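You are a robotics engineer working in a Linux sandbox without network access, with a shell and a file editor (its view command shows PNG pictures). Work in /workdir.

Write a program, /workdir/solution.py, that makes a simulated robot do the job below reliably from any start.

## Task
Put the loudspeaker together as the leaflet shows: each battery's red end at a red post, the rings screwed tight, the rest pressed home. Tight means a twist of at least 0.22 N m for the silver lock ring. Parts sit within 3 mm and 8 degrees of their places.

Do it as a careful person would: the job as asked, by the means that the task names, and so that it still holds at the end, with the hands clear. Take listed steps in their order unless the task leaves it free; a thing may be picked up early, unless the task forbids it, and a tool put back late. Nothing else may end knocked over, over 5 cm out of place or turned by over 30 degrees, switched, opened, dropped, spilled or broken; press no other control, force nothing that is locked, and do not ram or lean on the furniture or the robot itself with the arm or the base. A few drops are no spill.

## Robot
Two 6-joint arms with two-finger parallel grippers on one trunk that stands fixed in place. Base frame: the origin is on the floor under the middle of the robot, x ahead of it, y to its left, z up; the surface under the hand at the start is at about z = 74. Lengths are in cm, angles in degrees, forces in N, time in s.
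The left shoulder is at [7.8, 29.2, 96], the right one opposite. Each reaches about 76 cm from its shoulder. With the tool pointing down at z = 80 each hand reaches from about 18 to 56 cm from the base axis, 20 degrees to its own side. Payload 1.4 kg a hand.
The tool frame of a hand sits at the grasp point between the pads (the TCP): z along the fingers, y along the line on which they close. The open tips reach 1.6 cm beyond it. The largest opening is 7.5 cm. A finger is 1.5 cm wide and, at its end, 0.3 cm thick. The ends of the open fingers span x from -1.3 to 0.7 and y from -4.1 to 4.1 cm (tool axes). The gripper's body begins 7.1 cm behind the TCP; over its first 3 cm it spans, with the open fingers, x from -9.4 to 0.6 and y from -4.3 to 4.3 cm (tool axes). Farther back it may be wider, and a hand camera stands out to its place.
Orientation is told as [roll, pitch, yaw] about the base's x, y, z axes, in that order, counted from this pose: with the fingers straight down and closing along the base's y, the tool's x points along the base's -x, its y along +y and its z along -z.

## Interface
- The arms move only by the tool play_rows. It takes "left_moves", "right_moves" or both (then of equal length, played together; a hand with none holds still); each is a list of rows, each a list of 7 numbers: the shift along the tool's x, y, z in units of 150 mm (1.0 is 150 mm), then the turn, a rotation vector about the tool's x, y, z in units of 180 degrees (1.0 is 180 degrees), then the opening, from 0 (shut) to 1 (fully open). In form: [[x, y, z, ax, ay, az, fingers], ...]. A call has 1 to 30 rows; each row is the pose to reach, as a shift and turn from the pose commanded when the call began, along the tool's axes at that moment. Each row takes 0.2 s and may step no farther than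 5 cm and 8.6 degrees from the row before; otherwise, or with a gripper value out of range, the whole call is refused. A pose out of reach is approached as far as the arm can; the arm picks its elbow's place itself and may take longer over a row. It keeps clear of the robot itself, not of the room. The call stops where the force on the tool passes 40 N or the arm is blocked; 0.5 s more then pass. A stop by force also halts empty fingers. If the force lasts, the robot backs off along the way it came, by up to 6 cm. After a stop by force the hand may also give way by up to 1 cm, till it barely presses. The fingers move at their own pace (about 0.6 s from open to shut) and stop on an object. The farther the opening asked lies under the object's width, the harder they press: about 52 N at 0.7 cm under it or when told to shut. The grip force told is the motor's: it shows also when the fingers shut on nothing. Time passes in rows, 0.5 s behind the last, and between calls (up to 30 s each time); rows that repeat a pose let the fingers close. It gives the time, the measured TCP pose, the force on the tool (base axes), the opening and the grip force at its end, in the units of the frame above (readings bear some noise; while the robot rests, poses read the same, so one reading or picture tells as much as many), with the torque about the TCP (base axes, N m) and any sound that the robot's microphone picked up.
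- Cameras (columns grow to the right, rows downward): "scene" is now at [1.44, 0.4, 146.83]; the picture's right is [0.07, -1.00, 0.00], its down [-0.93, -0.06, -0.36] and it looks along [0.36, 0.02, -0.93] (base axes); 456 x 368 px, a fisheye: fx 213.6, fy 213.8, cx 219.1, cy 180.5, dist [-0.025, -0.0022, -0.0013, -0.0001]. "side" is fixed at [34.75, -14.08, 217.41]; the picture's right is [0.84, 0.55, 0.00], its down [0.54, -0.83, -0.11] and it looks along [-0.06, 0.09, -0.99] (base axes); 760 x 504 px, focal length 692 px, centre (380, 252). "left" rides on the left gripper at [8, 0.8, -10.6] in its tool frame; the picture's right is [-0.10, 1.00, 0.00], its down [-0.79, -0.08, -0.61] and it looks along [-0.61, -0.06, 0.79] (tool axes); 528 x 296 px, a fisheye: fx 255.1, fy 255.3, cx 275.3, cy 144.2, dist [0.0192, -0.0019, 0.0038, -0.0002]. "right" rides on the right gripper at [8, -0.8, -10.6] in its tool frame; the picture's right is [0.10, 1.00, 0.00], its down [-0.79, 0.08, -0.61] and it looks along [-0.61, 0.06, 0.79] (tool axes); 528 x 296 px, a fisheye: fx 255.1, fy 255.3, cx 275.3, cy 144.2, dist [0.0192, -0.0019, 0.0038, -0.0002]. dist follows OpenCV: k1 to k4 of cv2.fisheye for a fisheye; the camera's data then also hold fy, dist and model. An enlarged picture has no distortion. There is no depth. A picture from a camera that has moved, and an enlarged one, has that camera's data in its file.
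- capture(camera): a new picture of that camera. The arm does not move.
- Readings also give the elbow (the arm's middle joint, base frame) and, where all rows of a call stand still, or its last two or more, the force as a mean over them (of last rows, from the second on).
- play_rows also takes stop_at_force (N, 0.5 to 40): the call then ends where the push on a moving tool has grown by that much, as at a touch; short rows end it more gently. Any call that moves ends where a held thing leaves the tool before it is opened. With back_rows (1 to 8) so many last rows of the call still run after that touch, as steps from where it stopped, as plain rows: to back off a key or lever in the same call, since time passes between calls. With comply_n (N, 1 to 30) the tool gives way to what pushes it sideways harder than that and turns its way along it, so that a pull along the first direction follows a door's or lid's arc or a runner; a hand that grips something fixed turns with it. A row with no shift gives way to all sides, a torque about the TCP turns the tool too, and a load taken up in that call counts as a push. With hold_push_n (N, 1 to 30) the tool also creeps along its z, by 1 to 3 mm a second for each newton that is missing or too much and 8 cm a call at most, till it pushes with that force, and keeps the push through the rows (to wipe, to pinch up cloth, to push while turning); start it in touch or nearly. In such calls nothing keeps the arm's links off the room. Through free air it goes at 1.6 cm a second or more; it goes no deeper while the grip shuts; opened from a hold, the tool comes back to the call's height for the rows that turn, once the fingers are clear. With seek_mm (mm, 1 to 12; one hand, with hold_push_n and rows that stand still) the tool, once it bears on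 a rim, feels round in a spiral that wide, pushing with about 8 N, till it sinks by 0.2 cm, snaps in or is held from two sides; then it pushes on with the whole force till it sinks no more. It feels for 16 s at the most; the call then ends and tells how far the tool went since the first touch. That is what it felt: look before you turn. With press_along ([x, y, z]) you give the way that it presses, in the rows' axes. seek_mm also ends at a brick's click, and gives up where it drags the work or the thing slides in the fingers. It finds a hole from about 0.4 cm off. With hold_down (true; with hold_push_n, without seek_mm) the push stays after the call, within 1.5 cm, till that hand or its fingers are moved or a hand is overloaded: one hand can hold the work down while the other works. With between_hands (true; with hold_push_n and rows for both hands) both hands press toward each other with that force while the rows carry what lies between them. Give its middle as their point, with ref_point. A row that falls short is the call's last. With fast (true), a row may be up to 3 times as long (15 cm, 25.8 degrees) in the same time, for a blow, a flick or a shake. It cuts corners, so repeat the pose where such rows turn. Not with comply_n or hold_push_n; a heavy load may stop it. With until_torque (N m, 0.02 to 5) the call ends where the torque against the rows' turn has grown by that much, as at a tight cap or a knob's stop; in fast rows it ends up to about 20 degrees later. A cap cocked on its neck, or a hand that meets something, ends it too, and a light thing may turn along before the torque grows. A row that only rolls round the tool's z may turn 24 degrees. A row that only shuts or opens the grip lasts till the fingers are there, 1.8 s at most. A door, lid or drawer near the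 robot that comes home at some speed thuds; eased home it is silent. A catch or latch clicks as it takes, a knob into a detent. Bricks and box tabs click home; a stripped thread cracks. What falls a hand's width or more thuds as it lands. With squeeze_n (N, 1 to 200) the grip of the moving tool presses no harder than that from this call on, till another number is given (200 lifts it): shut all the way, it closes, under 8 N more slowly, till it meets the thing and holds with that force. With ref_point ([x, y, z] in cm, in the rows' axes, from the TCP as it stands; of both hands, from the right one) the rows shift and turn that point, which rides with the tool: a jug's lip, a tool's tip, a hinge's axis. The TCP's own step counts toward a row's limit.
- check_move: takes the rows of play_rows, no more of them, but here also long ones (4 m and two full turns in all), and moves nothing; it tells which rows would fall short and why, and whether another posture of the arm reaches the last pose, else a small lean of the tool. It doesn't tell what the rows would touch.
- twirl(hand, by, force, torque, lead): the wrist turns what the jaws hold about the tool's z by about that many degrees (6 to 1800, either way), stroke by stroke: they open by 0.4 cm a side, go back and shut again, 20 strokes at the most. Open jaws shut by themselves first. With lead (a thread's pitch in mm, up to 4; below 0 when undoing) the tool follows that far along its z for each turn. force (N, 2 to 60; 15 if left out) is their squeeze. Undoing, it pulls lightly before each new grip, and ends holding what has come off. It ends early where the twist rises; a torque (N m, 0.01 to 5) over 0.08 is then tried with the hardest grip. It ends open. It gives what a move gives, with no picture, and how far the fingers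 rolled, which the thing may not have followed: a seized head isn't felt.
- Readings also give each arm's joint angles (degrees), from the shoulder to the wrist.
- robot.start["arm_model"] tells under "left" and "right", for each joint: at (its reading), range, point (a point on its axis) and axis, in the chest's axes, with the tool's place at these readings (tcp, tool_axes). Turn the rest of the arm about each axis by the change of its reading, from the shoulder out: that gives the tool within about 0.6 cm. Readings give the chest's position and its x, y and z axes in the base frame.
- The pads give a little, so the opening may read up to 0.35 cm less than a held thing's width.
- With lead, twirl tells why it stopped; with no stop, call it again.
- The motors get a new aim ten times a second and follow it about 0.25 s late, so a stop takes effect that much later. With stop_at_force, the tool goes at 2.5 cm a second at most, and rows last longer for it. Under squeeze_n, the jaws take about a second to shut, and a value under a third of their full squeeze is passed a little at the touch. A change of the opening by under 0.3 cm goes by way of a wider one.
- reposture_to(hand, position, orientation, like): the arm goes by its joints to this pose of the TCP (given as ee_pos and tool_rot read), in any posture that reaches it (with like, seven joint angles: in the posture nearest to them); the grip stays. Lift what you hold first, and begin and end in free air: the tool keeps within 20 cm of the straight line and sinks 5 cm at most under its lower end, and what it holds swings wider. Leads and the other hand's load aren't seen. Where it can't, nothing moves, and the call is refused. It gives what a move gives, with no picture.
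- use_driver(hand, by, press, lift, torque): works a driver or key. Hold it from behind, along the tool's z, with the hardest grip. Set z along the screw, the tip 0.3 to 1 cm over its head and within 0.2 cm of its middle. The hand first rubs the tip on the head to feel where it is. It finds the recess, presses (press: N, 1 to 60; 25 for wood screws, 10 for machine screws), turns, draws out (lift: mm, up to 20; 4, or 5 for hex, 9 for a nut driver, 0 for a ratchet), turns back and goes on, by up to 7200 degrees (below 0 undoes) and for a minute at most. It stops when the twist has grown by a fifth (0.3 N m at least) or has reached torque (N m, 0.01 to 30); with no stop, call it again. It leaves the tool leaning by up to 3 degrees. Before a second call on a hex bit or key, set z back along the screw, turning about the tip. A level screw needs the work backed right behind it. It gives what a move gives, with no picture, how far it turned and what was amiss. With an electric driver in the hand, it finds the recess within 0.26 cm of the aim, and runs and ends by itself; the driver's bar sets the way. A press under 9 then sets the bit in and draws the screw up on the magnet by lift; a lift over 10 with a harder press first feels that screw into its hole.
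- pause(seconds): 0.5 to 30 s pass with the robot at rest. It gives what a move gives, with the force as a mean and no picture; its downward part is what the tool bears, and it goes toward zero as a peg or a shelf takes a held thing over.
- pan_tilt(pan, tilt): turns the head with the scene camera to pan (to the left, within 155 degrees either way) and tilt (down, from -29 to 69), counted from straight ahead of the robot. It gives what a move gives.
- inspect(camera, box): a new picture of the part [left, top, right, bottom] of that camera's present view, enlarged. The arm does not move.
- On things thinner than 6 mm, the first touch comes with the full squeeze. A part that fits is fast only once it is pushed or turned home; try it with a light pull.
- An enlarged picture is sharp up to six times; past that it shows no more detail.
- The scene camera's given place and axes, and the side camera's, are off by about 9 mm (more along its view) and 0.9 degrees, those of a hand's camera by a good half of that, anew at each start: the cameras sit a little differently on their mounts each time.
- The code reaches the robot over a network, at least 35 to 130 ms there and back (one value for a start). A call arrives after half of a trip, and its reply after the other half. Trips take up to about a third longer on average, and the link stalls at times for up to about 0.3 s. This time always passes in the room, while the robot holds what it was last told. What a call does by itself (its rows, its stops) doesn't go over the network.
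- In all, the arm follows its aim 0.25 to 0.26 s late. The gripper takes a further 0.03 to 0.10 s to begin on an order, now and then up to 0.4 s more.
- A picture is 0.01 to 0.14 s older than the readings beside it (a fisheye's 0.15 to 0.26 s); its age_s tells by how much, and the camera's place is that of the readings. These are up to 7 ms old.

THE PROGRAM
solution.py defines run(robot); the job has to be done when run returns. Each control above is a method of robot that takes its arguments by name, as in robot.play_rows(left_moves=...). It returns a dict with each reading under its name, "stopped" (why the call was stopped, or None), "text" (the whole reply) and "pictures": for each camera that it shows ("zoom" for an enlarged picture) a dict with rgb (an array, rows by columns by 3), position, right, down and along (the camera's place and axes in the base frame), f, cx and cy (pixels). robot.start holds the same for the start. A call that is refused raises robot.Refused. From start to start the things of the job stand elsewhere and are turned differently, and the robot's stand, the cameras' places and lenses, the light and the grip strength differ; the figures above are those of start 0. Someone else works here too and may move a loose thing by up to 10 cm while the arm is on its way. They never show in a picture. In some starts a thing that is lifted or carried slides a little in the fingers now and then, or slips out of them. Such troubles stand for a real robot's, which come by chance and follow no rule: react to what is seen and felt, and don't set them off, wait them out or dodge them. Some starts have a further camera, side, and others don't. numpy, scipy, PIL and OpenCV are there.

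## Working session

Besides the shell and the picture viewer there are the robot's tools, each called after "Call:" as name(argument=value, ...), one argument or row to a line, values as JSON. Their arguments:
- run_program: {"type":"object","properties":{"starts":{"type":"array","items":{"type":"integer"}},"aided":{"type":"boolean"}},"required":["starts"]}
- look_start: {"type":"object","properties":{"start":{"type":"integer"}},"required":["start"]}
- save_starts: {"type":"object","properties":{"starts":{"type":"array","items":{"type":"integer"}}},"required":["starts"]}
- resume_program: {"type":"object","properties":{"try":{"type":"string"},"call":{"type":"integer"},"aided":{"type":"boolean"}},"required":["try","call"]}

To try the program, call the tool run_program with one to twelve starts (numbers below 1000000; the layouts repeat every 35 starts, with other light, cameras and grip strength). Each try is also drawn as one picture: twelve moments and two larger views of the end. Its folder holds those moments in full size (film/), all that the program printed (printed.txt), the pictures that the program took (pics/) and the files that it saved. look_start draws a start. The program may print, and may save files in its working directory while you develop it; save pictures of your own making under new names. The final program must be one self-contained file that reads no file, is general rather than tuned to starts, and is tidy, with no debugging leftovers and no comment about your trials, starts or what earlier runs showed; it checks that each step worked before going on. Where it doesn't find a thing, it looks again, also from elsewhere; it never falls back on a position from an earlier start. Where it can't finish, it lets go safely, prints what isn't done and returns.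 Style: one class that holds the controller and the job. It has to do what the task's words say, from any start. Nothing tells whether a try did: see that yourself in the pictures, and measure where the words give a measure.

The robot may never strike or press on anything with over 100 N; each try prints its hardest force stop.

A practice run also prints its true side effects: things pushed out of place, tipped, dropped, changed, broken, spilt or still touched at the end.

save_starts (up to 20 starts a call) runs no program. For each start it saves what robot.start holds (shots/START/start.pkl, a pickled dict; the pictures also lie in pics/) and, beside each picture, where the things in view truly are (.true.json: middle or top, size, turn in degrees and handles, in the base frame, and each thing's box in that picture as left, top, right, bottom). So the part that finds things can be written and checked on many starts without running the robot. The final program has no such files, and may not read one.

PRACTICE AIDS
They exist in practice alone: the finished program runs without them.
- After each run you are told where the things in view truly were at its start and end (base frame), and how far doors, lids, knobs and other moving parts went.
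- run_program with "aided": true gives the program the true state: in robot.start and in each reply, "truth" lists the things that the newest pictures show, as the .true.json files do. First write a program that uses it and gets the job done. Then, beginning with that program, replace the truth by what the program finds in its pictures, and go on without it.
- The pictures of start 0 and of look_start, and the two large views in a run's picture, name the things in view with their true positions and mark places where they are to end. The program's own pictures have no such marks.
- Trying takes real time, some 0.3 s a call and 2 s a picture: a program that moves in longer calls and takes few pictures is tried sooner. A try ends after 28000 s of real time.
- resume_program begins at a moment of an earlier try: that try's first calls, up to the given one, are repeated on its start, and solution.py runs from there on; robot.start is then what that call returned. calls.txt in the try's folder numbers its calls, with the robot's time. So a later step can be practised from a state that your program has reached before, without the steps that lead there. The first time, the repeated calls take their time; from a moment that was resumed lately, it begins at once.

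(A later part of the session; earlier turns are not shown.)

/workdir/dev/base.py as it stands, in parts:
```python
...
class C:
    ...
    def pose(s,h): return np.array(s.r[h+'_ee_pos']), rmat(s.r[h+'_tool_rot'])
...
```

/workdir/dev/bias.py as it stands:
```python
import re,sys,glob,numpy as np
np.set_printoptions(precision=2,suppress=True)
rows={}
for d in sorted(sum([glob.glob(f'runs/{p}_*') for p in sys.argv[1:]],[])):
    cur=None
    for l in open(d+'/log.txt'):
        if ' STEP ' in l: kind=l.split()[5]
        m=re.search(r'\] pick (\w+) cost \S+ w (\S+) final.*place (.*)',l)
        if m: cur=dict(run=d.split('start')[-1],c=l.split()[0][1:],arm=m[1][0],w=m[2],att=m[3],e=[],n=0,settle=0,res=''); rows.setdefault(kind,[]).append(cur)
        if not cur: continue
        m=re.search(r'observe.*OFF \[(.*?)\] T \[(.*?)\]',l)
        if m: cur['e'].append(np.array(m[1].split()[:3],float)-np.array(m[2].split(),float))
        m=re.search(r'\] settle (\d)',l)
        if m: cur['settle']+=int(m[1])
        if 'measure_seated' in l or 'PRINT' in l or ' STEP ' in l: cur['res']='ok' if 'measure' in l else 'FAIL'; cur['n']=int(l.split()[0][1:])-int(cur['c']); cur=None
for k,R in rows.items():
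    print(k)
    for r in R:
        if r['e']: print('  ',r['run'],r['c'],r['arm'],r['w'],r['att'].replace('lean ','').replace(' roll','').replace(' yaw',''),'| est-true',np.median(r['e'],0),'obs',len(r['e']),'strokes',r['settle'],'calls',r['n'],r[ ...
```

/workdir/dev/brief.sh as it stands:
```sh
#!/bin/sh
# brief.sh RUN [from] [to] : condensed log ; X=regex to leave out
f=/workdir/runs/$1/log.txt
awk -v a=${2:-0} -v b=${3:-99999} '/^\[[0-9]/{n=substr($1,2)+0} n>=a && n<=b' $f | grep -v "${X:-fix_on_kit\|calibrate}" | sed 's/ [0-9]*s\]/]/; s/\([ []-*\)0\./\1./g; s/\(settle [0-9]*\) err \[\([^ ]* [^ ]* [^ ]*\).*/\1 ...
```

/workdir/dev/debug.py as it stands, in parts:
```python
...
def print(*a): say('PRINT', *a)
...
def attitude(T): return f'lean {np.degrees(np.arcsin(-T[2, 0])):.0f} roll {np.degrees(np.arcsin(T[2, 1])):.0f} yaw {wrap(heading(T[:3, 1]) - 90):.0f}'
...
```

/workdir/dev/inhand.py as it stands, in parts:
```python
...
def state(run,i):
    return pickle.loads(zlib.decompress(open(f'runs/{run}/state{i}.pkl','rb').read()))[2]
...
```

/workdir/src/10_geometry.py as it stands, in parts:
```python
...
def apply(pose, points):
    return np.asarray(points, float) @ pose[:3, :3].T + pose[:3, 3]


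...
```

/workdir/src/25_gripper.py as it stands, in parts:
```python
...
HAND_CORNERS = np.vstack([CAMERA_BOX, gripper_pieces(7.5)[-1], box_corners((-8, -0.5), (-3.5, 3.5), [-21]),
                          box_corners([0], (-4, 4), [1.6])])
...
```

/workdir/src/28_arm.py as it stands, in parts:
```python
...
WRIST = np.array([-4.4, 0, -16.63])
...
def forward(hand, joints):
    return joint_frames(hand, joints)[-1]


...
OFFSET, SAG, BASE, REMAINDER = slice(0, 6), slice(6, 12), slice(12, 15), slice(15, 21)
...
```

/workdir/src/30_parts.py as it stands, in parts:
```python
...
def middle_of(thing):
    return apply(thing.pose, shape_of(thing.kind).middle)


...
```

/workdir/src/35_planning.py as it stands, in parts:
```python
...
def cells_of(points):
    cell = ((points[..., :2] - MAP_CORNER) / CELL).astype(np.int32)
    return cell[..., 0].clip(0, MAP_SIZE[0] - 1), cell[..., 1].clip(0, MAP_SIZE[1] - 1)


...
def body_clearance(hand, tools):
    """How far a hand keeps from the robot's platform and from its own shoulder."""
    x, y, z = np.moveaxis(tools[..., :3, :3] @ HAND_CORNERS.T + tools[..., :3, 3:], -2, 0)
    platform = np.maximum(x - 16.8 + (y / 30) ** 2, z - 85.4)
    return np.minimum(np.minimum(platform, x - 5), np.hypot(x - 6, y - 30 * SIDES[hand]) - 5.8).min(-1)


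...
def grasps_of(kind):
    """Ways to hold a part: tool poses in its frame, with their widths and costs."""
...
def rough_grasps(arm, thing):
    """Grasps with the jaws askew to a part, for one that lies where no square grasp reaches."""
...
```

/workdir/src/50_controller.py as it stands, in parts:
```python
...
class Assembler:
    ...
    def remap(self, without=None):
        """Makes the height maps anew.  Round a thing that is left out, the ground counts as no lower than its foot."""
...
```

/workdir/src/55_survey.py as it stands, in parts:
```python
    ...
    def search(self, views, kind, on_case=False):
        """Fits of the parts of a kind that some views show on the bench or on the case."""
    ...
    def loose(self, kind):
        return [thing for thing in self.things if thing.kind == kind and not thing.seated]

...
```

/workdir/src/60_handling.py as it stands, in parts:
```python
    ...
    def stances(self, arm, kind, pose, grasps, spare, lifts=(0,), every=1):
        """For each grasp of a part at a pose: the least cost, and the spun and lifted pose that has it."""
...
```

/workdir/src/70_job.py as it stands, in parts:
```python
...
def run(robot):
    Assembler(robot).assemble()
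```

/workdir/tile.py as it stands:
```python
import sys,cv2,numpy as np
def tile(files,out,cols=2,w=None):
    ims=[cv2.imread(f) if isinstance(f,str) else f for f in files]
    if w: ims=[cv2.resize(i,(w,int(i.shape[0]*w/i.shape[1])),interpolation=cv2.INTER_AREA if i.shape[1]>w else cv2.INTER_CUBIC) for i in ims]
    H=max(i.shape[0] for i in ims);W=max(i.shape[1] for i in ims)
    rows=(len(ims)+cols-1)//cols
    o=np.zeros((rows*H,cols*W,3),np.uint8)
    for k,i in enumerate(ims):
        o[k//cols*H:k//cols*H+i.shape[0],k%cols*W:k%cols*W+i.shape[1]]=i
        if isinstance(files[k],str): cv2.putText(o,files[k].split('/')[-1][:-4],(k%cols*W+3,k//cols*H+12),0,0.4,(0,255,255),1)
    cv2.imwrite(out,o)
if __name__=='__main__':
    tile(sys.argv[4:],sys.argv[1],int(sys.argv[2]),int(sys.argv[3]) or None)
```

```bash
cd /workdir && R=runs/017_start14 && S=runs/017_start12 && python3 tile.py v.png 4 380 $R/f218.jpg $R/f230.jpg $R/f231.jpg $R/f232.jpg $S/f203.jpg $S/f204.jpg runs/017_start3/f183.jpg runs/017_start3/f180.jpg; grep -h "would meet" runs/0*/log.txt | wc -l; grep -l "would meet" runs/0*/log.txt; grep -h "blocked" runs/017*/log.txt | wc -l; sed -n '/^688 /p;/^687 /p' runs/017_start3/joints.txt | cut -c1-260;  W=170 dev/brief.sh 017_start3 724 790 | grep "choose\|PRINT\|pick\|survey\|measure" | head -12
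```

```text
13
runs/016_start7/log.txt
runs/017_start0/log.txt
runs/017_start12/log.txt
runs/017_start16/log.txt
6
687 r bear 3 from [ 30.32  63.18 -30.71 -81.9    0.7    3.5 ] first [ 0.03  3.65  1.22  5.31 -0.5  -0.02] aim [ 0.01  3.73  1.24  5.21 -0.57 -0.14] got [ 0.    0.06 -0.1   0.08 -0.1   0.  ] F [-5. -3.  7.]
688 r bear 3 from [ 30.32  63.24 -30.81 -81.82   0.61   3.5 ] first [ 0.01  4.37  1.8   6.54 -0.43 -0.16] aim [ 0.    5.08  2.25  7.96 -0.38 -0.19] got [-0.09  0.15 -0.1  -0.79  0.1  -0.  ] F [ 1. -0.  0.]
[724]  !! stopped in row 3 (right hand): the arm was blocked (hand on something outside); the commanded pose is now the measured one
[724] PRINT Setback: the arm was stopped.
[732] measure_seated #189 sup .52 m .50/10 tweeter [.05 .47 3.45] snapped False T [.1 .05 .45] tilt 8 yaw -82.0
[743]  !! stopped in row 3 (right hand): the arm was blocked (hand on something outside); the commanded pose is now the measured one
[743] PRINT Setback: the arm was stopped.
[748] choose right cost 24.5 w 2.3 final from [. 2.8 4.] tilt 3 pick lean 51 roll 2 yaw 59 place lean 54 roll 0 yaw 59 cpu 36
[759] pick right cost 26.8 w 2.3 final from [.2 2.7 4.] tilt 8 pick lean 52 roll 8 yaw 60 place lean 54 roll 0 yaw 59
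[781] measure_seated #199 sup .83 m .82/4 tweeter [.03 .01 2.01] snapped True T [. -.05 .05] tilt 2 yaw -92.0
[781] choose X
[781] PRINT Setback: the tweeter cannot be gripped as it lies.
[790] survey tweeter [array([5.4, 7.7, 1.])] cpu 15
[790] choose X
```

View /workdir/v.png

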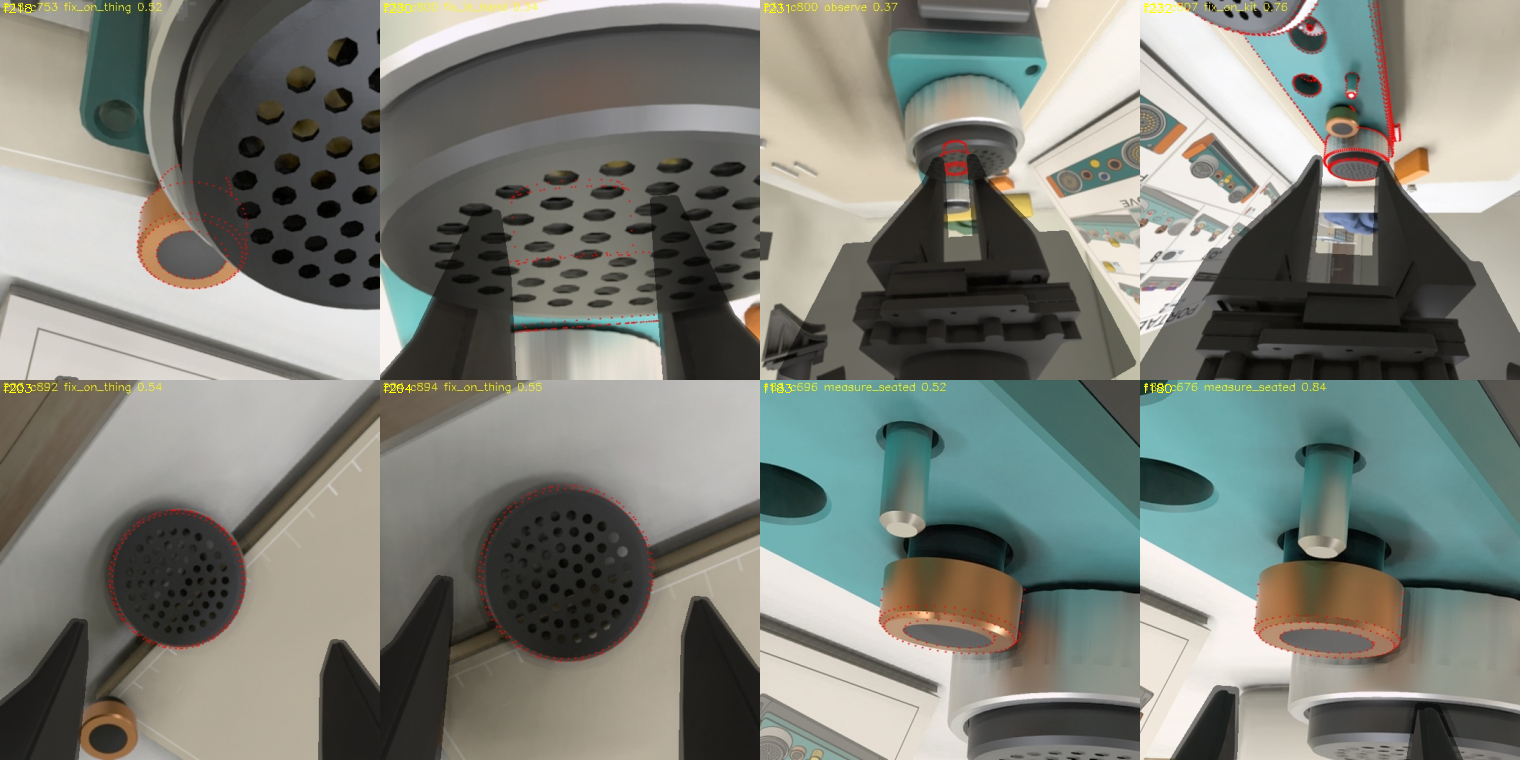

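```bash
cd /workdir && W=160 dev/brief.sh 017_start13 28 41 | grep -v "renew" | tail -8; grep -E "^(40|41) " runs/017_start13/joints.txt | cut -c1-230;  W=160 dev/brief.sh 017_start13 760 780 | grep -v "renew" | tail -7; grep -E "^(777|778) " runs/017_start13/joints.txt | cut -c1-230; echo; W=130 dev/brief.sh 017_start8 618 706 | grep  "observe\|bear\|pick" | sed 's/sup.*OFF/OFF/; s/yaw.*//' | head -34
```

```text
[31] fix_on_thing #10 sup .97 m .96/3 bumper change [-.11 -.06 .11 -1.04 -1.44 .41] tilt 1 T [-.07 -.02 -.03] tilt 0 yaw -39.0
[33] fix_on_thing #11 sup .95 m .93/2 bumper change [-.07 -.27 .11 . .17 .16] tilt 1 T [-.09 -.01 -.02] tilt 0 yaw -39.0
[35] settle 2 -.31 .16 -.3
[41]  !! stopped in row 4 (left hand): the force on the tool passed its limit at 40 N (the readings are from after the stop); the commanded pose is now the meas
[41] settle X
[41] pick X
[41] PRINT Setback: the arm was stopped.
40 l stroke 3 from [  3.    81.   -60.36 -63.24  16.4   36.79] first [ 0.04 -4.23  0.   -2.61  1.49  0.02] aim [ 0.04  1.    0.   -0.33 -0.74  0.02] got [-0.02  1.22 -5.25 -0.48  0.09  0.01] F [-9. -1.  4.]
41 l stroke 3 from [  2.97  82.22 -65.61 -63.72  16.49  36.8 ] first [ 0.04 -0.13 -1.11 -0.78  1.31  0.02] aim [ 0.04 -0.13  2.25  2.83 -0.91  0.02] got [0.01 2.1  1.58 3.47 0.2  0.  ] F [12.  1. -3.]
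[768] settle 0 .05 -.01 -.03
[771] fix_in_hand #193 sup .58 m .57/11 tube w 1.85 change [.03 .02 . -.98 -2.98 1.53]
[771] pick left cost 9.0 w 2.0 final from [-7.2 23.2 1.2] tilt 2 pick lean 30 roll -2 yaw 60 place lean 30 roll 0 yaw -30
[773] observe #195 sup .82 m .82/1 OFF [-1.54 .41 1.49 .75 1.47 -.12] T [-1.5 .5 1.52] tilt 4 yaw -42.0
[778]  !! stopped in row 4 (left hand): the force on the tool passed its limit at 40 N (the readings are from after the stop); the commanded pose is now the mea
[778] settle X
[778] PRINT Setback: the arm was stopped.
777 l stroke 3 from [-17.61  73.04 -64.5  -39.52  -7.2   -7.6 ] first [ 0.01  0.01 -0.17 -1.52 -0.11 -1.8 ] aim [ 0.01  0.01 -0.17  0.75 -0.11  0.35] got [ 0.    0.45  0.22  0.16  0.1  -0.2 ] F [-4.  0. -0.]
778 l stroke 3 from [-17.6   73.49 -64.28 -39.36  -7.1   -7.8 ] first [ 0.01 -4.09 -0.17 -2.08 -0.11 -1.43] aim [ 0.01  1.06 -0.17  0.2  -0.11  0.87] got [-0.02  0.79 -0.61 -0.01 -0.01  0.3 ] F [ 5. -0. -1.]

[621] observe #171 OFF [.48 -.1 1.12 -.06 -.73 .15] T [.6 -.1 1.07] tilt 0 
[623] bear 0N h .44 off [.14 .1] F [8. -2. 4.]
[624] bear 2N h .37 off [.01 -.09] F [7. -2. 7.]
[625] bear 2N SWAY h .38 off [.11 .13] F [4. -2. 6.]
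[626] bear 4N h .39 off [.01 -.07] F [1. 1. 8.]
[627] bear 4N SWAY h .37 off [.13 .14] F [7. -2. 10.]
[628] bear 7N h .35 off [-.04 -.08] F [5. -2. 13.]
[629] bear 7N SWAY h .36 off [.01 .07] F [-. -. 10.]
[630] bear 10N h .37 off [-.09 -.07] F [-. . 14.]
[631] bear 10N SWAY h .36 off [-.02 .11] F [-4. 2. 14.]
[633] observe #173 OFF [.34 -. .3 -.08 -.54 -.39] T [.4 -.1 .37] tilt 2 
[640] observe #175 OFF [.26 -.09 1.09 -.31 -.08 .26] T [.3 -.1 1.07] tilt 1 
[642] bear 0N h .41 off [.05 -.03] F [10. -5. 1.]
[643] bear 2N h .27 off [-.04 -.06] F [-4. 1. 5.]
[644] bear 2N h .25 off [-.03 -.03] F [-3. 1. 6.]
[645] bear 2N SWAY h .28 off [-. -.07] F [2. -1. 6.]
[646] bear 4N h .25 off [-.01 -.] F [-3. 2. 8.]
[647] bear 4N SWAY h .28 off [-.05 -.14] F [-2. 1. 7.]
[648] bear 7N h .29 off [-.08 -.] F [-1. . 11.]
[649] bear 7N SWAY h .29 off [-.08 -.15] F [2. -. 12.]
[650] bear 10N h .27 off [-.12 -.05] F [2. -1. 15.]
[651] bear 10N SWAY h .30 off [-.17 -.18] F [2. . 14.]
[653] observe #177 OFF [.05 -.06 .26 -.39 -.34 -.52] T [.1 -.1 .27] tilt 1 
[662] observe #179 OFF [.57 -.04 1.21 .04 -.88 .37] T [.7 -.1 1.27] tilt 2 
[664] bear 0N h .40 off [.23 .03] F [10. -4. 2.]
[665] bear 2N h .31 off [.15 -.05] F [6. -3. 8.]
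[666] bear 2N SWAY h .33 off [.18 .01] F [-1. -1. 4.]
[667] bear 4N h .30 off [.13 -.03] F [2. -1. 8.]
[668] bear 4N SWAY h .30 off [.14 -.03] F [3. -2. 8.]
[669] bear 7N h .32 off [.11 .02] F [6. -2. 12.]
[670] bear 7N SWAY h .33 off [.05 -.13] F [-2. 2. 10.]
[671] bear 10N h .31 off [.03 -.04] F [. -1. 13.]
[672] bear 10N SWAY h .32 off [.05 -.02] F [. . 14.]
[675] observe #182 OFF [.37 .06 .31 .25 -3.37 -1.14] T [.5 . .27] tilt 3 
```

```bash
cd /workdir && cat > dev/bias2.py <<'E'
import subprocess,sys,re,numpy as np
np.set_printoptions(precision=2,suppress=True)
out=subprocess.run(['python3','dev/bias.py',sys.argv[1]],capture_output=True,text=True).stdout
rows={}
for l in out.split('\n'):
    if l and l[0]!=' ': k=l.strip(); rows[k]=[]; continue
    m=re.match(r'\s*(\d+) (\d+) (\w) \S+ (\S+) (\S+) (\S+) \| est-true \[(.*)\] obs (\d+) strokes (\d+) calls (\d+) (\w+)',l)
    if m:
        lean,yaw=float(m[4]),np.radians(float(m[6])); e=np.array(m[7].split(),float); h=np.array([np.cos(yaw),np.sin(yaw)])
        rows[k].append((e[:2]@h,e[0]*-h[1]+e[1]*h[0],e[2],int(m[10]),m[11]=='ok',lean,int(m[1])))
for k,r in rows.items():
    r=np.array(r,float)
    if len(r): print(f'{k:8s} n {len(r)} fail {int((1-r[:,4]).sum())} calls med {np.median(r[:,3]):.0f} mean {r[:,3].mean():.0f} | along/across/up mean {r[:,:3].mean(0)} sd {r[:,:3].std(0)}')
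for s in sorted({x[6] for r in rows.values() for x in r}):
    print(s,' '.join(f'{k[:3]} {np.mean([x[0] for x in r if x[6]==s]):+.2f}' for k,r in rows.items() if any(x[6]==s for x in r)))
E
python3 dev/bias2.py 017; sed -n '/^def cast/,$p' src/10_geometry.py; sed -n '1,17p;62,143p' src/20_vision.py
```

```text
battery  n 25 fail 1 calls med 32 mean 42 | along/across/up mean [-0.08  0.    0.07] sd [0.11 0.03 0.08]
board    n 12 fail 0 calls med 27 mean 36 | along/across/up mean [-0.    0.03  0.01] sd [0.05 0.06 0.03]
baffle   n 12 fail 0 calls med 30 mean 34 | along/across/up mean [ 0.07  0.   -0.04] sd [0.08 0.05 0.05]
woofer   n 24 fail 0 calls med 21 mean 21 | along/across/up mean [-0.12 -0.    0.09] sd [0.08 0.05 0.04]
ring     n 24 fail 0 calls med 24 mean 23 | along/across/up mean [ 0.03 -0.04 -0.04] sd [0.04 0.04 0.03]
grille   n 29 fail 8 calls med 27 mean 55 | along/across/up mean [-0.08  0.    0.03] sd [0.06 0.06 0.05]
tweeter  n 19 fail 1 calls med 26 mean 26 | along/across/up mean [ 0.08 -0.01 -0.03] sd [0.07 0.06 0.04]
tube     n 8 fail 1 calls med 23 mean 24 | along/across/up mean [-0.   -0.07 -0.03] sd [0.07 0.04 0.07]
knob     n 7 fail 0 calls med 21 mean 19 | along/across/up mean [ 0.02 -0.01 -0.04] sd [0.05 0.04 0.03]
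bumper   n 20 fail 8 calls med 52 mean 65 | along/across/up mean [ 0.03 -0.02 -0.04] sd [0.13 0.06 0.07]
0 bat -0.06 boa +0.01 baf +0.01 woo -0.09 rin +0.06 gri -0.06 twe +0.05 tub -0.01 kno -0.01 bum +0.10
1 bat -0.08 boa -0.00 baf +0.15 woo -0.13 rin +0.02 gri -0.10 twe +0.05
3 bat -0.11 boa +0.10 baf +0.19 woo -0.21 rin +0.02 gri -0.13 twe +0.15
5 bat -0.12 boa -0.07 baf +0.09 woo +0.00 rin +0.02 gri -0.04 twe +0.03 tub -0.10 kno +0.09 bum +0.09
7 bat -0.09 boa -0.11 baf -0.04 woo -0.11 rin -0.01
8 bat -0.02 boa +0.05 baf +0.13 woo -0.15 rin +0.08 gri -0.12 twe +0.07 tub -0.03 kno +0.01 bum -0.13
9 bat -0.20 boa -0.04 baf +0.00 woo -0.14 rin +0.02 gri -0.03 twe +0.15 tub -0.06 kno +0.08 bum +0.04
11 bat +0.06 boa +0.03 baf +0.14 woo -0.20 rin +0.03 gri -0.12 twe +0.07 tub +0.14 kno -0.01 bum +0.05
12 bat -0.07 boa -0.01 baf +0.00 woo -0.07 rin +0.03 gri -0.10
13 bat -0.10 boa +0.05 baf +0.09 woo -0.16 rin +0.06 gri -0.09 twe +0.11 tub +0.00 kno -0.08 bum -0.03
14 bat +0.06 boa -0.03 baf +0.15 woo -0.07 rin +0.02 gri -0.03 twe +0.14
16 bat -0.24 boa -0.00 baf -0.05 woo -0.12 rin -0.01 gri +0.02 twe +0.01 tub +0.04 kno +0.03 bum +0.05
def cast(shape, origins, directions):
    """The colour that each ray (in the shape's frame) meets first; AIR where it meets nothing."""
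    ends = (np.array([shape.low - 0.1, shape.high + 0.1])[:, None] - origins) / (directions + 1e-9)
    near, far = ends.min(0).max(1).clip(0), ends.max(0).min(1)
    found = np.zeros(len(directions), np.uint8)
    rays = np.flatnonzero(far > near)
    origins = np.broadcast_to(origins, directions.shape)
    while len(rays):
        depth = near[rays, None] + np.arange(16) * 0.08
        met = colours_at(shape, origins[rays, None] + depth[..., None] * directions[rays, None])
        found[rays] = met[np.arange(len(rays)), (met > 0).argmax(1)]
        near[rays] += 16 * 0.08
        rays = rays[(found[rays] == AIR) & (near[rays] < far[rays])]
    return found


def contrast_scale(rgb):
    """Colours on a scale on which edges between dark faces count as much as those between light ones."""
    logs = np.log(rgb + 40)
    grey = logs.mean(-1, keepdims=True)
    return grey + 1.6 * (logs - grey)


def colours_behind(bodies, points, eye, backdrop):
    """The colour seen at each point, taking the bodies in their order."""
    found = np.full(len(points), AIR, np.uint8)
    for shape, pose in bodies:
        rays = np.flatnonzero(found == AIR)
        local = apply(inverse(pose), points[rays])
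        directions = unit(local - apply(inverse(pose), eye))
        found[rays] = cast(shape, local - 0.3 * directions, directions)
    return np.where(found == AIR, backdrop, found)


def visible_edges(bodies, eye, screens=(), backdrop=GROUND):
    """Edge samples of (shape, pose) bodies seen from `eye`, with the change of colour across each."""
    seen = []
    for shape, pose in bodies:
        sight = apply(inverse(pose), eye) - shape.points
        one, other = (np.sum(sight * face, 1) > 0 for face in shape.faces)
        index = np.flatnonzero((one != other) | (shape.crease & one))
        all_bodies = [(shape, pose)] + [body for body in [*bodies[::-1], *screens] if body[1] is not pose]
        for screen, place in all_bodies:
            local = apply(inverse(place) @ pose, shape.clear[index])
            index = index[cast(screen, local, unit(apply(inverse(place), eye) - local)) == AIR]
        points, tangents = apply(pose, shape.points[index]), shape.tangents[index] @ pose[:3, :3].T
        across = 0.08 * unit(np.cross(tangents, points - eye))
        after, before = (contrast_scale(PALETTE[colours_behind(all_bodies, points + side * across, eye, backdrop)])
                         for side in (1, -1))
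        change = np.nan_to_num(after - before)
        change = unit(change) * (np.linalg.norm(change, axis=1, keepdims=True) > 0.5)
        seen.append((points, tangents, shape.weights[index], change.astype(np.float32)))
    return tuple(map(np.concatenate, zip(*seen)))


# ---------------------------------------------------------------- fitting models to pictures

JOG = np.array([0.25, 0.25, 0.25, 0.03, 0.03, 0.03])


def edge_source(bodies, screens=(), backdrop=GROUND):
    """A function that gives the visible edges for an eye, worked out anew only when the eye has moved."""
    known = []

    def edges_at(eye):
        if not known or length(eye - known[0]) > 0.02 * length(eye - apply(bodies[0][1], bodies[0][0].middle)):
            known[:] = eye, visible_edges(bodies, eye, screens, backdrop)
        return known[1]
    return edges_at

def contrast_image(view, blur):
    """The picture blurred and on the contrast scale, worked out once for each blur."""
    blur = round(blur * 4) / 4
    if blur not in view.blurred:
        view.blurred[blur] = contrast_scale(cv2.GaussianBlur(view.image, (0, 0), blur))
    return view.blurred[blur]


def project_edges(view, edges):
    """The usable edge samples with their pixels and normals in the picture."""
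    points, tangents, weights, _ = edges
    pixels = project(view, points)
    along = project(view, points + 0.01 * tangents) - pixels
    keep = sample(view.usable, pixels[None], 0)[0] > 0.99 if len(points) else np.zeros(0, bool)
    return keep, pixels[keep], unit(along[keep])[:, ::-1] * [1, -1], weights[keep]


def nearest_edges(image, pixels, normals, changes, reach):
    """Offset (px) and contrast of the likeliest picture edge along each normal."""
    steps = np.arange(-np.ceil(2 * reach) - 2, np.ceil(2 * reach) + 2.1, 0.5)
    lines = pixels[:, None] + steps[:, None] * normals[:, None]
    aside = normals[:, None, ::-1] * [1.5, -1.5]
    colours = sum(sample(image, lines + k * aside) for k in (-1, 0, 1)) / 3
    change = colours[:, 2:] - colours[:, :-2]
    slope = np.sqrt(np.einsum('nkc,nkc->nk', change, change)) + 1e-6
    likeness = np.einsum('nkc,nc->nk', change, changes) / slope + ~changes.any(1, keepdims=True)
    slope *= (0.5 + 2.5 * likeness).clip(0.01, 1)
    before, here, after, steps = slope[:, :-2], slope[:, 1:-1], slope[:, 2:], steps[2:-2]
    merit = ((here >= before) & (here > after)) * here / (here + 0.08) * np.exp(-0.5 * (steps / reach) ** 2)
    best = np.arange(len(pixels)), merit.argmax(1)
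    before, here, after = before[best], here[best], after[best]
    offset = steps[best[1]] + 0.25 * ((after - before) / (2 * here - before - after + 1e-6)).clip(-1, 1)
    return offset, here * (merit[best] > 0)


def fit_pose(view, edges_at, pose, spread, reach=0.15, pivot=(0, 0, 0), prior=None):
    """Moves a model till its edges lie on the picture's.

    `edges_at(eye)` gives the edge samples in the model's frame, `spread` the covariance of `prior`
    (shifts and turns about `pivot`, in the view's outer axes) and `reach` how far `pose` may be off.
    The result tells the pose, the share of the edges that were found and the information matrix.
    """
    prior = pose if prior is None else prior
    stiffness = np.linalg.inv(spread)
    scale = view.f / length(apply(pose, pivot) - view.pose[:3, 3])
    result = Record(pose=pose, support=0.0, merit=0.0, share=0.0, length=0.0, information=0 * stiffness)
    reaches = np.geomspace(max(reach * scale, 2.0), 1.0, 4)
    for reach in np.r_[reaches, 1.0]:
        image = contrast_image(view, max(0.7, reach / 4))
        points, tangents, weights, changes = edges_at(apply(inverse(pose), view.pose[:3, 3]))
        for _ in range(3):
            edges = apply(pose, points), tangents @ pose[:3, :3].T, weights, changes
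            keep, pixels, normals, lengths = project_edges(view, edges)
            if keep.sum() < 12:
                return result
            offset, contrast = nearest_edges(image, pixels, normals, changes[keep], reach)
            spots, centre = edges[0][keep], apply(pose, pivot)
            local = apply(inverse(view.pose), spots)
            pull = np.c_[normals, -np.sum(normals * local[:, :2], 1) / local[:, 2]] * view.f / local[:, 2:]
            pull = pull @ view.pose[:3, :3].T
            jacobian = np.c_[pull, np.cross(spots - centre, pull)]
            strength = contrast ** 2 / (contrast ** 2 + 0.04 ** 2)
            drift = motion_between(pivot, prior, pose)
            step = np.zeros(6)
            for _ in range(4):
                agree = 1 / (1 + ((offset - jacobian @ step) / (0.7 * reach)) ** 2)
                weighted = jacobian.T * (lengths * strength * agree ** 2 * 3 / reach ** 2)
                step = np.linalg.solve(weighted @ jacobian + stiffness, weighted @ offset - stiffness @ drift)
            pose = motion_about(centre, step) @ pose
    support = float(strength / (1 + (offset / 1.5) ** 4) @ lengths / lengths.sum())
    return Record(pose=pose, support=support, merit=support - 0.05 * np.log(1 + drift @ stiffness @ drift / 6),
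                  share=float(lengths.sum() / weights.sum()), length=float(lengths.sum()), information=weighted @ jacobian)


def best_fit(view, edges_at, starts, spread, reach, pivot, prior, enough=0.8):
    """The best fit from several starts; while it is not good enough, it is jogged and tried again."""
    fit = max((fit_pose(view, edges_at, start, spread, reach, pivot, prior) for start in starts), key=lambda fit: fit.merit)
    for jog in np.random.default_rng(0).normal(size=(6, 6)):
        if 0.35 < fit.support < enough:
            start = motion_about(apply(fit.pose, pivot), jog * np.minimum(np.sqrt(np.diag(spread)), JOG)) @ fit.pose
            fit = max(fit, fit_pose(view, edges_at, start, spread, reach, pivot, prior), key=lambda fit: fit.merit)
    return fit
```

```bash
cd /workdir && W=175 dev/brief.sh 017_start5 990 1170 | grep  "choose\|pick\|fix_on_thing\|fix_in_hand\|put_down\|STEP\|snap" | head -16; R=runs/017_start5; F=$(W=175 dev/brief.sh 017_start5 990 1170 | grep "fix_on_thing\|fix_in_hand" | sed 's/.*#\([0-9]*\).*/\1/' | head -8 | sed "s#^#$R/f#; s#\$#.jpg#"); python3 tile.py v.png 4 380 $F
```

```text
[992] measure_seated #253 sup .94 m .93/4 bumper [.09 -.01 .15] snapped True T [.1 -.02 .] tilt 0 yaw 90.0
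[992] ===== STEP 15 bumper real 3727 cpu 337
[992] choose right cost 33.7 w 5.8 STOPOVER from [10.1 -17. -.3] tilt 90 pick lean 18 roll -0 yaw -18 place lean 18 roll 0 yaw 90 cpu 42
[997] fix_on_thing #254 sup .91 m .90/3 bumper change [-.02 -.2 .32 1.84 -179.86 -1.21] tilt 90 T [-.03 .28 .27] tilt 90 yaw -166.0
[999] fix_on_thing #255 sup .83 m .83/2 bumper change [.04 -.05 .01 -.2 .51 -.16] tilt 91 T [-.02 .28 .27] tilt 90 yaw -166.0
[1003] fix_in_hand #256 sup .88 m .87/5 bumper w 5.72 change [-.18 .01 -.23 -.2 -.9 .05]
[1003] pick right cost 34.1 w 5.8 STOPOVER from [10.1 -17.2 -.6] tilt 91 pick lean 17 roll -0 yaw -18 place lean 18 roll 0 yaw -60
[1015] fix_on_thing #257 sup .96 m .91/3 bumper change [.04 -.07 .01 .18 -.09 -.34] tilt 90 T [.14 .04 .02] tilt 90 yaw 125.0
[1015] put_down done at [-13.6 -13.7 .8] tilt 90 lean 17 roll -1 yaw -60
[1015] choose right cost 15.5 w 5.8 final from [-12.8 -15.1 .8] tilt 90 pick lean -36 roll -0 yaw -60 place lean 54 roll 0 yaw 91 cpu 0
[1018] fix_on_thing #258 sup .93 m .90/3 bumper change [.03 -.33 .12 -.61 -179.3 -1.13] tilt 90 T [.16 .04 .04] tilt 90 yaw 125.0
[1021] fix_on_thing #259 sup .97 m .95/2 bumper change [-.01 -.08 -.21 .32 -.25 .3] tilt 90 T [.16 .03 .02] tilt 90 yaw 125.0
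[1028] fix_in_hand #260 sup .98 m .98/1 bumper w 5.71 change [-.12 -. -.03 .44 -1.5 .23]
[1028] pick right cost 16.9 w 5.8 final from [-12.9 -15.1 .8] tilt 90 pick lean -36 roll 1 yaw 120 place lean 54 roll 0 yaw 91
[1031] fix_in_hand #261 sup .98 m .97/5 bumper w 5.69 change [-.02 .01 .32 -.07 -6.96 .02]
[1040] fix_in_hand #264 sup .98 m .98/1 bumper w 5.69 change [-. -. .01 -.1 .03 -.09]
```

View /workdir/v.png

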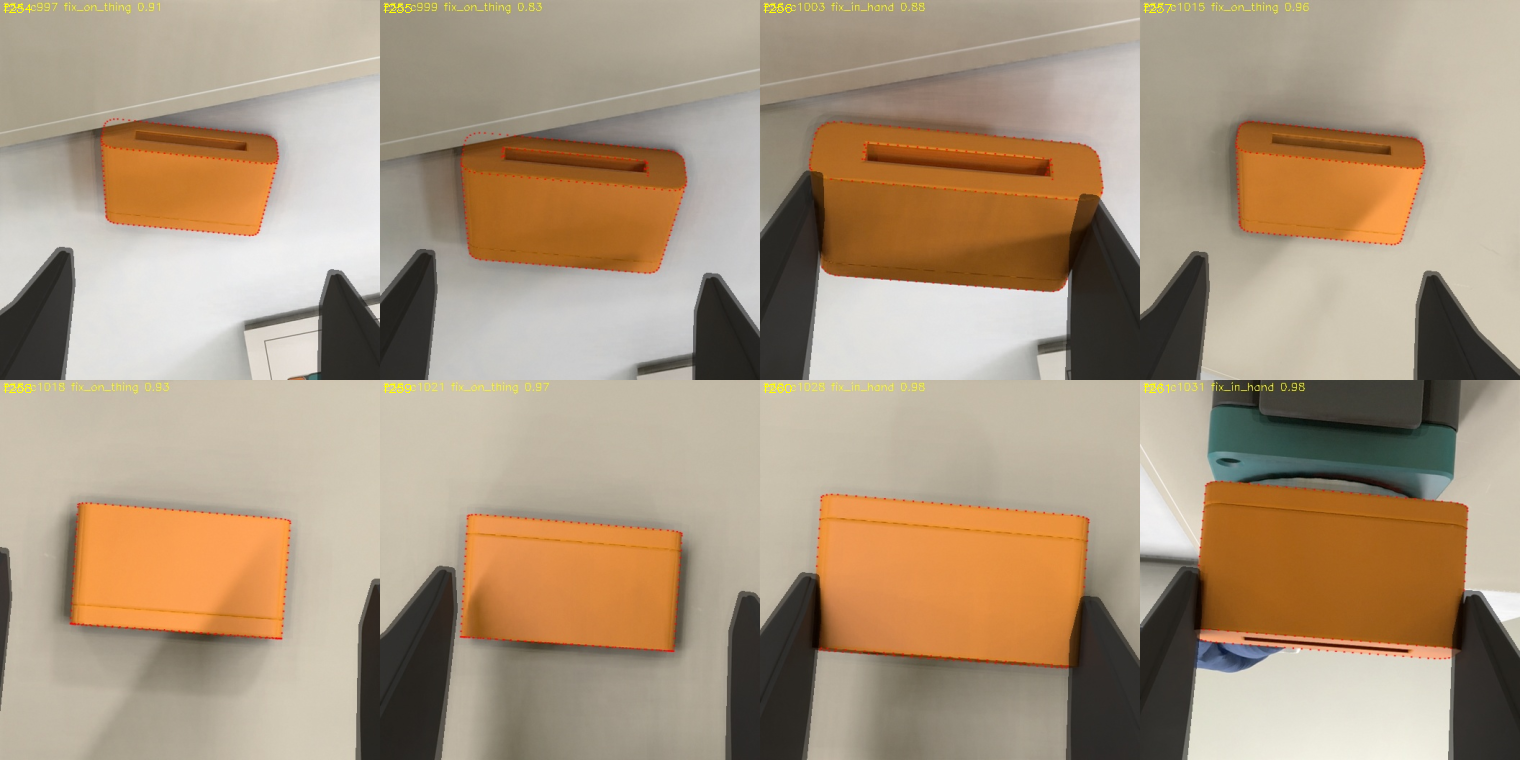

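```bash
cd /workdir && R=runs/017_start5; W=175 dev/brief.sh 017_start5 1127 1300 | grep  "fix_on_thing" | cut -c1-140 | head -6;  F=$(W=175 dev/brief.sh 017_start5 1127 1300 | grep "fix_on_thing" | sed 's/.*#\([0-9]*\).*/\1/' | head -4 | sed "s#^#$R/f#; s#\$#.jpg#"); python3 tile.py v.png 4 380 $F; sed -n '/^def outline/,/^def colours_at/p' src/10_geometry.py; grep -h "fix_on_thing.*change" runs/017_*/log.txt | python3 -c "
import sys,re
for l in sys.stdin:
    v=list(map(float,re.search(r'change \[(.*?)\]',l)[1].split()))
    if sum(x*x for x in v[3:])>100**2: print(re.sub(r'change \[.*?\]','',l.strip())[:130])"
```

```text
[1142] fix_on_thing #298 sup .98 m .98/3 bumper change [.09 .01 .09 -.14 .5 .14] tilt 0 T [.1 .03 .04] tilt 180 yaw 89.0
[1149] fix_on_thing #299 sup .97 m .97/3 bumper change [-.08 .03 .21 -.59 -.47 -.36] tilt 0 T [.01 -.04 .07] tilt 180 yaw 89.0
[1151] fix_on_thing #300 sup .97 m .95/1 bumper change [.16 -.01 -.09 .08 .2 .25] tilt 0 T [.01 -. .06] tilt 180 yaw 89.0
[1273] fix_on_thing #334 sup .98 m .97/3 bumper change [.07 .08 .08 -.19 .23 .01] tilt 0 T [.13 -.09 .03] tilt 180 yaw 89.0
[1280] fix_on_thing #335 sup .97 m .96/3 bumper change [-.06 .06 .21 -.55 -.49 -.18] tilt 0 T [.08 -.09 .06] tilt 180 yaw 89.0
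[1282] fix_on_thing #336 sup .97 m .96/1 bumper change [.13 -.03 -.08 .09 .09 .21] tilt 0 T [.08 -.06 .05] tilt 180 yaw 89.0
def outline(solid):
    """Mesh edges of one solid: ends, the normals of the two faces, and whether it is a crease."""
    steps = 12 if solid.profile[:, 0].max() > 0.7 else 5 if solid.profile[:, 0].max() > 0.1 else 1
    corners = [(1, 1), (-1, 1), (-1, -1), (1, -1)]
    count = steps + 1 if solid.core.any() else steps
    bearing = np.concatenate([(k + np.arange(count) / steps) * np.pi / 2 for k in range(4)])
    hub = solid.at + np.repeat(corners, count, axis=0) * solid.core
    radius, z = solid.profile.T
    grid = np.empty((len(bearing), len(z), 3))
    grid[..., :2] = hub[:, None] + np.c_[np.cos(bearing), np.sin(bearing)][:, None] * radius[:, None]
    grid[..., 2] = z
    slope = np.vstack([(1, 0), unit(np.diff(solid.profile, axis=0)), (-1, 0)])
    middle = (bearing + np.r_[bearing[1:], 2 * np.pi]) / 2
    face = np.empty((len(bearing), len(slope), 3))
    face[..., :2] = np.c_[np.cos(middle), np.sin(middle)][:, None] * slope[:, 1:]
    face[..., 2] = -slope[:, 0]
    if solid.colour == AIR:
        face = -face
    rings = grid, np.roll(grid, -1, 0), face[:, :-1], face[:, 1:]
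    ribs = grid[:, :-1], grid[:, 1:], face[:, 1:-1], np.roll(face, 1, 0)[:, 1:-1]
    start, end, one, other = (np.vstack([a.reshape(-1, 3), b.reshape(-1, 3)]) for a, b in zip(rings, ribs))
    return start, end, one, other, np.sum(one * other, 1) < 0.85


def build_shape(solids, spacing=0.12, frame=np.eye(4)):
    """Voxels, edge samples and surface points of solids that are given in `frame`."""
    start, end, one, other, crease = map(np.concatenate, zip(*(outline(s) for s in solids if not s.paint)))
    low = start.min(0) - 0.3
    voxels = np.zeros(np.ceil((start.max(0) + 0.3 - low) / VOXEL).astype(int), np.uint8)
    x, y, z = (low[k] + (np.arange(voxels.shape[k]) + 0.5) * VOXEL for k in range(3))
    for solid in solids:
        dx = np.abs(x - solid.at[0])[:, None] - solid.core[0]
        dy = np.abs(y - solid.at[1])[None, :] - solid.core[1]
        distance = np.hypot(dx.clip(0), dy.clip(0)) + np.maximum(dx, dy).clip(None, 0)
        radius = np.interp(z, solid.profile[:, 1], solid.profile[:, 0], -99, -99)
        for k in np.flatnonzero(radius > -99):
            voxels[(distance <= radius[k]) & ((voxels[..., k] > 0) | (not solid.paint)), k] = solid.colour
    shape = Record(voxels=voxels, into=shift(-low) @ inverse(frame))

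    span = np.linalg.norm(end - start, axis=1)
    counts = np.ceil(span / spacing).astype(int)
    edge = np.repeat(np.arange(len(span)), counts)
    share = np.concatenate([(np.arange(n) + 0.5) / n for n in counts if n])[:, None]
    points = apply(frame, start[edge] * (1 - share) + end[edge] * share)
    around = unit(np.argwhere(np.ones((4, 4, 4))) - 1.5)
    free = colours_at(shape, points[:, None] + 0.1 * around) == AIR
    keep = (free.mean(1) > 0.1) & (free.mean(1) < 0.95)
    rotation = frame[:3, :3].T
    shape.edge, shape.share = edge[keep], share[keep]
    shape.points = points[keep]
    shape.clear = shape.points + 0.07 * unit(free[keep] @ around)
    shape.tangents = unit(end - start)[shape.edge] @ rotation
    shape.faces = one[shape.edge] @ rotation, other[shape.edge] @ rotation
    shape.crease = crease[shape.edge]
    shape.weights = (span / counts.clip(1))[shape.edge]

    skin = (np.argwhere((voxels > 0) & ~ndimage.binary_erosion(voxels > 0)) + 0.5) * VOXEL
    shape.skin, shape.specks = (apply(inverse(shape.into), thinned(skin, gap)) for gap in (0.1, 0.35))
    shape.low, shape.high = shape.points.min(0), shape.points.max(0)
    shape.middle, shape.radius = (shape.low + shape.high) / 2, length(shape.high - shape.low) / 2
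    return shape


def colours_at(shape, points):
[1034 2157s] fix_on_thing #264 sup 0.82 m 0.69/13 tweeter  tilt 179 T [0.04 0.04 -0.14] tilt 180 yaw -115.0
[31 117s] fix_on_thing #10 sup 0.98 m 0.90/25 bumper  tilt 89 T [-0.02 -0.15 0.1] tilt 90 yaw 20.0
[1158 2271s] fix_on_thing #299 sup 0.89 m 0.88/24 bumper  tilt 89 T [0.14 0.17 0.01] tilt 90 yaw -90.0
[1235 2401s] fix_on_thing #318 sup 0.97 m 0.96/3 bumper  tilt 90 T [-0. -0.01 -0.06] tilt 90 yaw 54.0
[1261 2482s] fix_on_thing #323 sup 0.97 m 0.96/3 bumper  tilt 91 T [0.04 0.01 0.01] tilt 90 yaw -55.0
[997 1946s] fix_on_thing #254 sup 0.91 m 0.90/3 bumper  tilt 90 T [-0.03 0.28 0.27] tilt 90 yaw -166.0
[1018 1981s] fix_on_thing #258 sup 0.93 m 0.90/3 bumper  tilt 90 T [0.16 0.04 0.04] tilt 90 yaw 125.0
```

View /workdir/v.png

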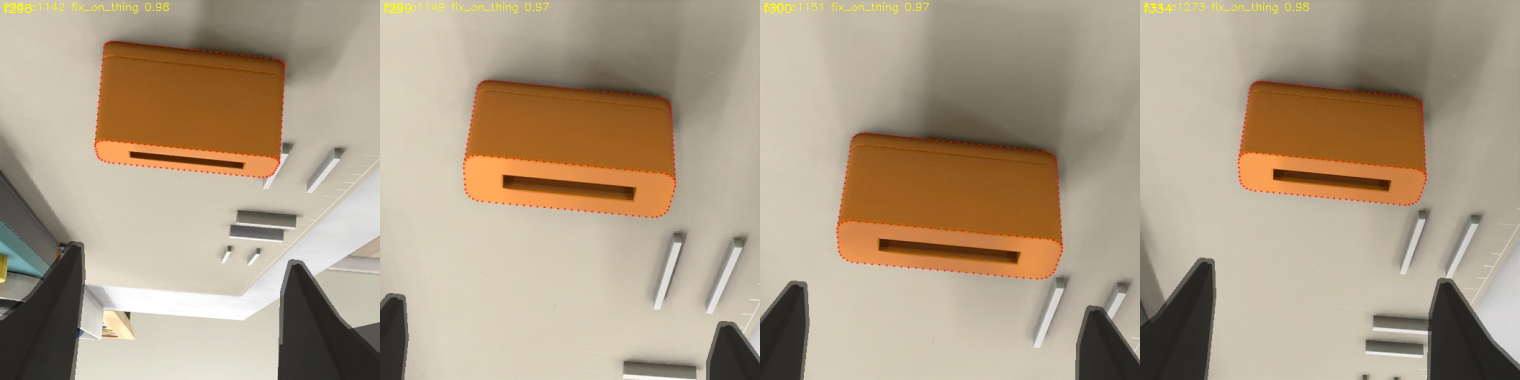

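```bash
cd /workdir && export OMP_NUM_THREADS=1 OPENBLAS_NUM_THREADS=1 && cat > dev/body.py <<'E'
exec(open('dev/inhand.py').read())
import re
for log in glob.glob('runs/01[67]*/log.txt'):
    J={int(l.split()[0]):l for l in open(log.replace('log.txt','joints.txt'))} if 'joints' in ''.join(glob.glob(log[:-7]+'j*')) else {}
    for l in open(log):
        if 'would meet' in l and int(l.split()[0][1:]) in J:
            j=J[int(l.split()[0][1:])]; a=[np.array(x.split(),float) for x in re.findall(r'\[(.*?)\]',j)]; hand='left' if j.split()[1]=='l' else 'right'
            row=int(re.search(r'row (\d+)',l)[1]); q=a[0]+(a[1] if row==1 else a[2]); T=forward(hand,q); P=apply(T,HAND_CORNERS)
            c=np.maximum(P[:,0]-16.8+(P[:,1]/30)**2,P[:,2]-85.4); k=c.argmin()
            print(log[9:-8],j.split()[2],row,re.search(r'by (\S+)',l)[1],T[:3,3],attitude(T),f'clr {body_clearance(hand,T[None])[0]:.1f}',HAND_CORNERS[k],P[k],'wrist',apply(T,WRIST))
E
python3 dev/body.py; cat > dev/t8.py <<'E'
exec(open('dev/inhand.py').read())
def job_at(run,i):
    job=Assembler.__new__(Assembler); vars(job).update(state(run,i)); job.remap(); return job
def show(job,th):
    job.remap(without=th)
    for arm in job.arms:
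        g=grasps_of(th.kind); c,p=job.stances(arm,th.kind,th.pose,g,1.2); k=(c+g.costs).argmin()
        r=rough_grasps(arm,th); rc=job.stances(arm,th.kind,th.pose,r,1.2)[0] if len(r.tools) else np.array([np.inf])
        print(' ',arm.name,f'{c[k]:.1f}',attitude(p[k]@g.tools[k]),'rough',len(r.tools),f'{rc.min():.1f}','base',arm.errors[BASE],'e3',arm.errors[2].round(1))
if __name__=='__main__' and len(sys.argv)>3:
    job=job_at(sys.argv[1],int(sys.argv[2]))
    for th in job.loose(sys.argv[3]): print(middle_of(th),job.case.pose[:3,3],job.ground[cells_of(middle_of(th))]); show(job,th)
E
python3 dev/t8.py 017_start3 11 tweeter
```

```text
start0 drive 5 0.4 [ 21.29 -10.12  75.64] lean 36 roll 6 yaw 144 clr 0.8 [-9.4   6.55 -5.5 ] [ 14.55 -12.    86.25] wrist [ 27.32 -12.3   91.6 ]
start16 stroke 2 1.1 [22.78 12.22 75.98] lean 22 roll 12 yaw 151 clr 0.4 [-9.4   6.55 -5.5 ] [14.8  11.41 85.84] wrist [26.49 14.37 92.64]
start16 drive 3 0.4 [22.26 12.11 75.87] lean 27 roll 7 yaw 152 clr 0.4 [-9.4   6.55 -5.5 ] [14.58 10.07 85.79] wrist [26.51 12.05 92.54]
start16 drive 3 0.6 [21.56 -4.87 76.45] lean 33 roll -2 yaw -146 clr 1.0 [-9.4  -6.55 -5.5 ] [14.08 -2.4  86.42] wrist [26.4  -2.38 92.76]
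start16 drive 3 0.7 [21.59 -4.93 76.43] lean 33 roll -2 yaw -147 clr 1.0 [-9.4  -6.55 -5.5 ] [14.08 -2.41 86.37] wrist [26.37 -2.38 92.75]
start16 drive 3 0.8 [21.44 -4.84 76.34] lean 32 roll -3 yaw -146 clr 0.9 [-9.4  -6.55 -5.5 ] [13.87 -2.64 86.31] wrist [26.14 -2.53 92.72]
start16 drive 4 0.5 [21.55 -4.88 76.41] lean 33 roll -2 yaw -146 clr 1.0 [-9.4  -6.55 -5.5 ] [14.04 -2.45 86.38] wrist [26.34 -2.35 92.74]
start16 drive 3 0.8 [21.41 -4.97 76.42] lean 33 roll -2 yaw -146 clr 1.0 [-9.4  -6.55 -5.5 ] [13.95 -2.6  86.44] wrist [26.28 -2.51 92.74]
start12 drive 1 0.8 [21.53 14.06 77.32] lean 30 roll 2 yaw 125 clr 1.1 [0.  4.  1.6] [17.76 12.39 76.07] wrist [24.6  10.71 93.91]
start12 drive 4 2.0 [22.18 24.38 78.12] lean 29 roll -2 yaw 129 clr 1.8 [-9.4   6.55 -5.5 ] [13.32 24.29 87.23] wrist [24.35 20.69 94.78]
start12 drive 3 1.7 [21.97 24.61 78.14] lean 29 roll -3 yaw 130 clr 1.8 [-9.4   6.55 -5.5 ] [13.05 24.36 87.19] wrist [24.07 20.78 94.78]
start12 drive 3 0.8 [21.92 24.31 80.42] lean 28 roll -3 yaw 128 clr 2.1 [0.  4.  1.6] [18.36 22.48 78.84] wrist [23.86 20.67 97.12]
start7 drive 4 0.5 [18.6  -9.25 82.06] lean 12 roll 4 yaw 179 clr 1.5 [ 0.  -4.   1.6] [18.31 -5.38 80.19] wrist [17.74 -7.91 99.19]
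[72.58 26.56 74.96] [61.78 -1.35 75.1 ] 74.0
  left inf lean 0 roll -0 yaw 1 rough 441 inf base [-2.91 -0.37 -0.05] e3 -2.6
  right inf lean 0 roll -0 yaw 1 rough 0 inf base [-1.86 -0.96  0.23] e3 -0.5
```

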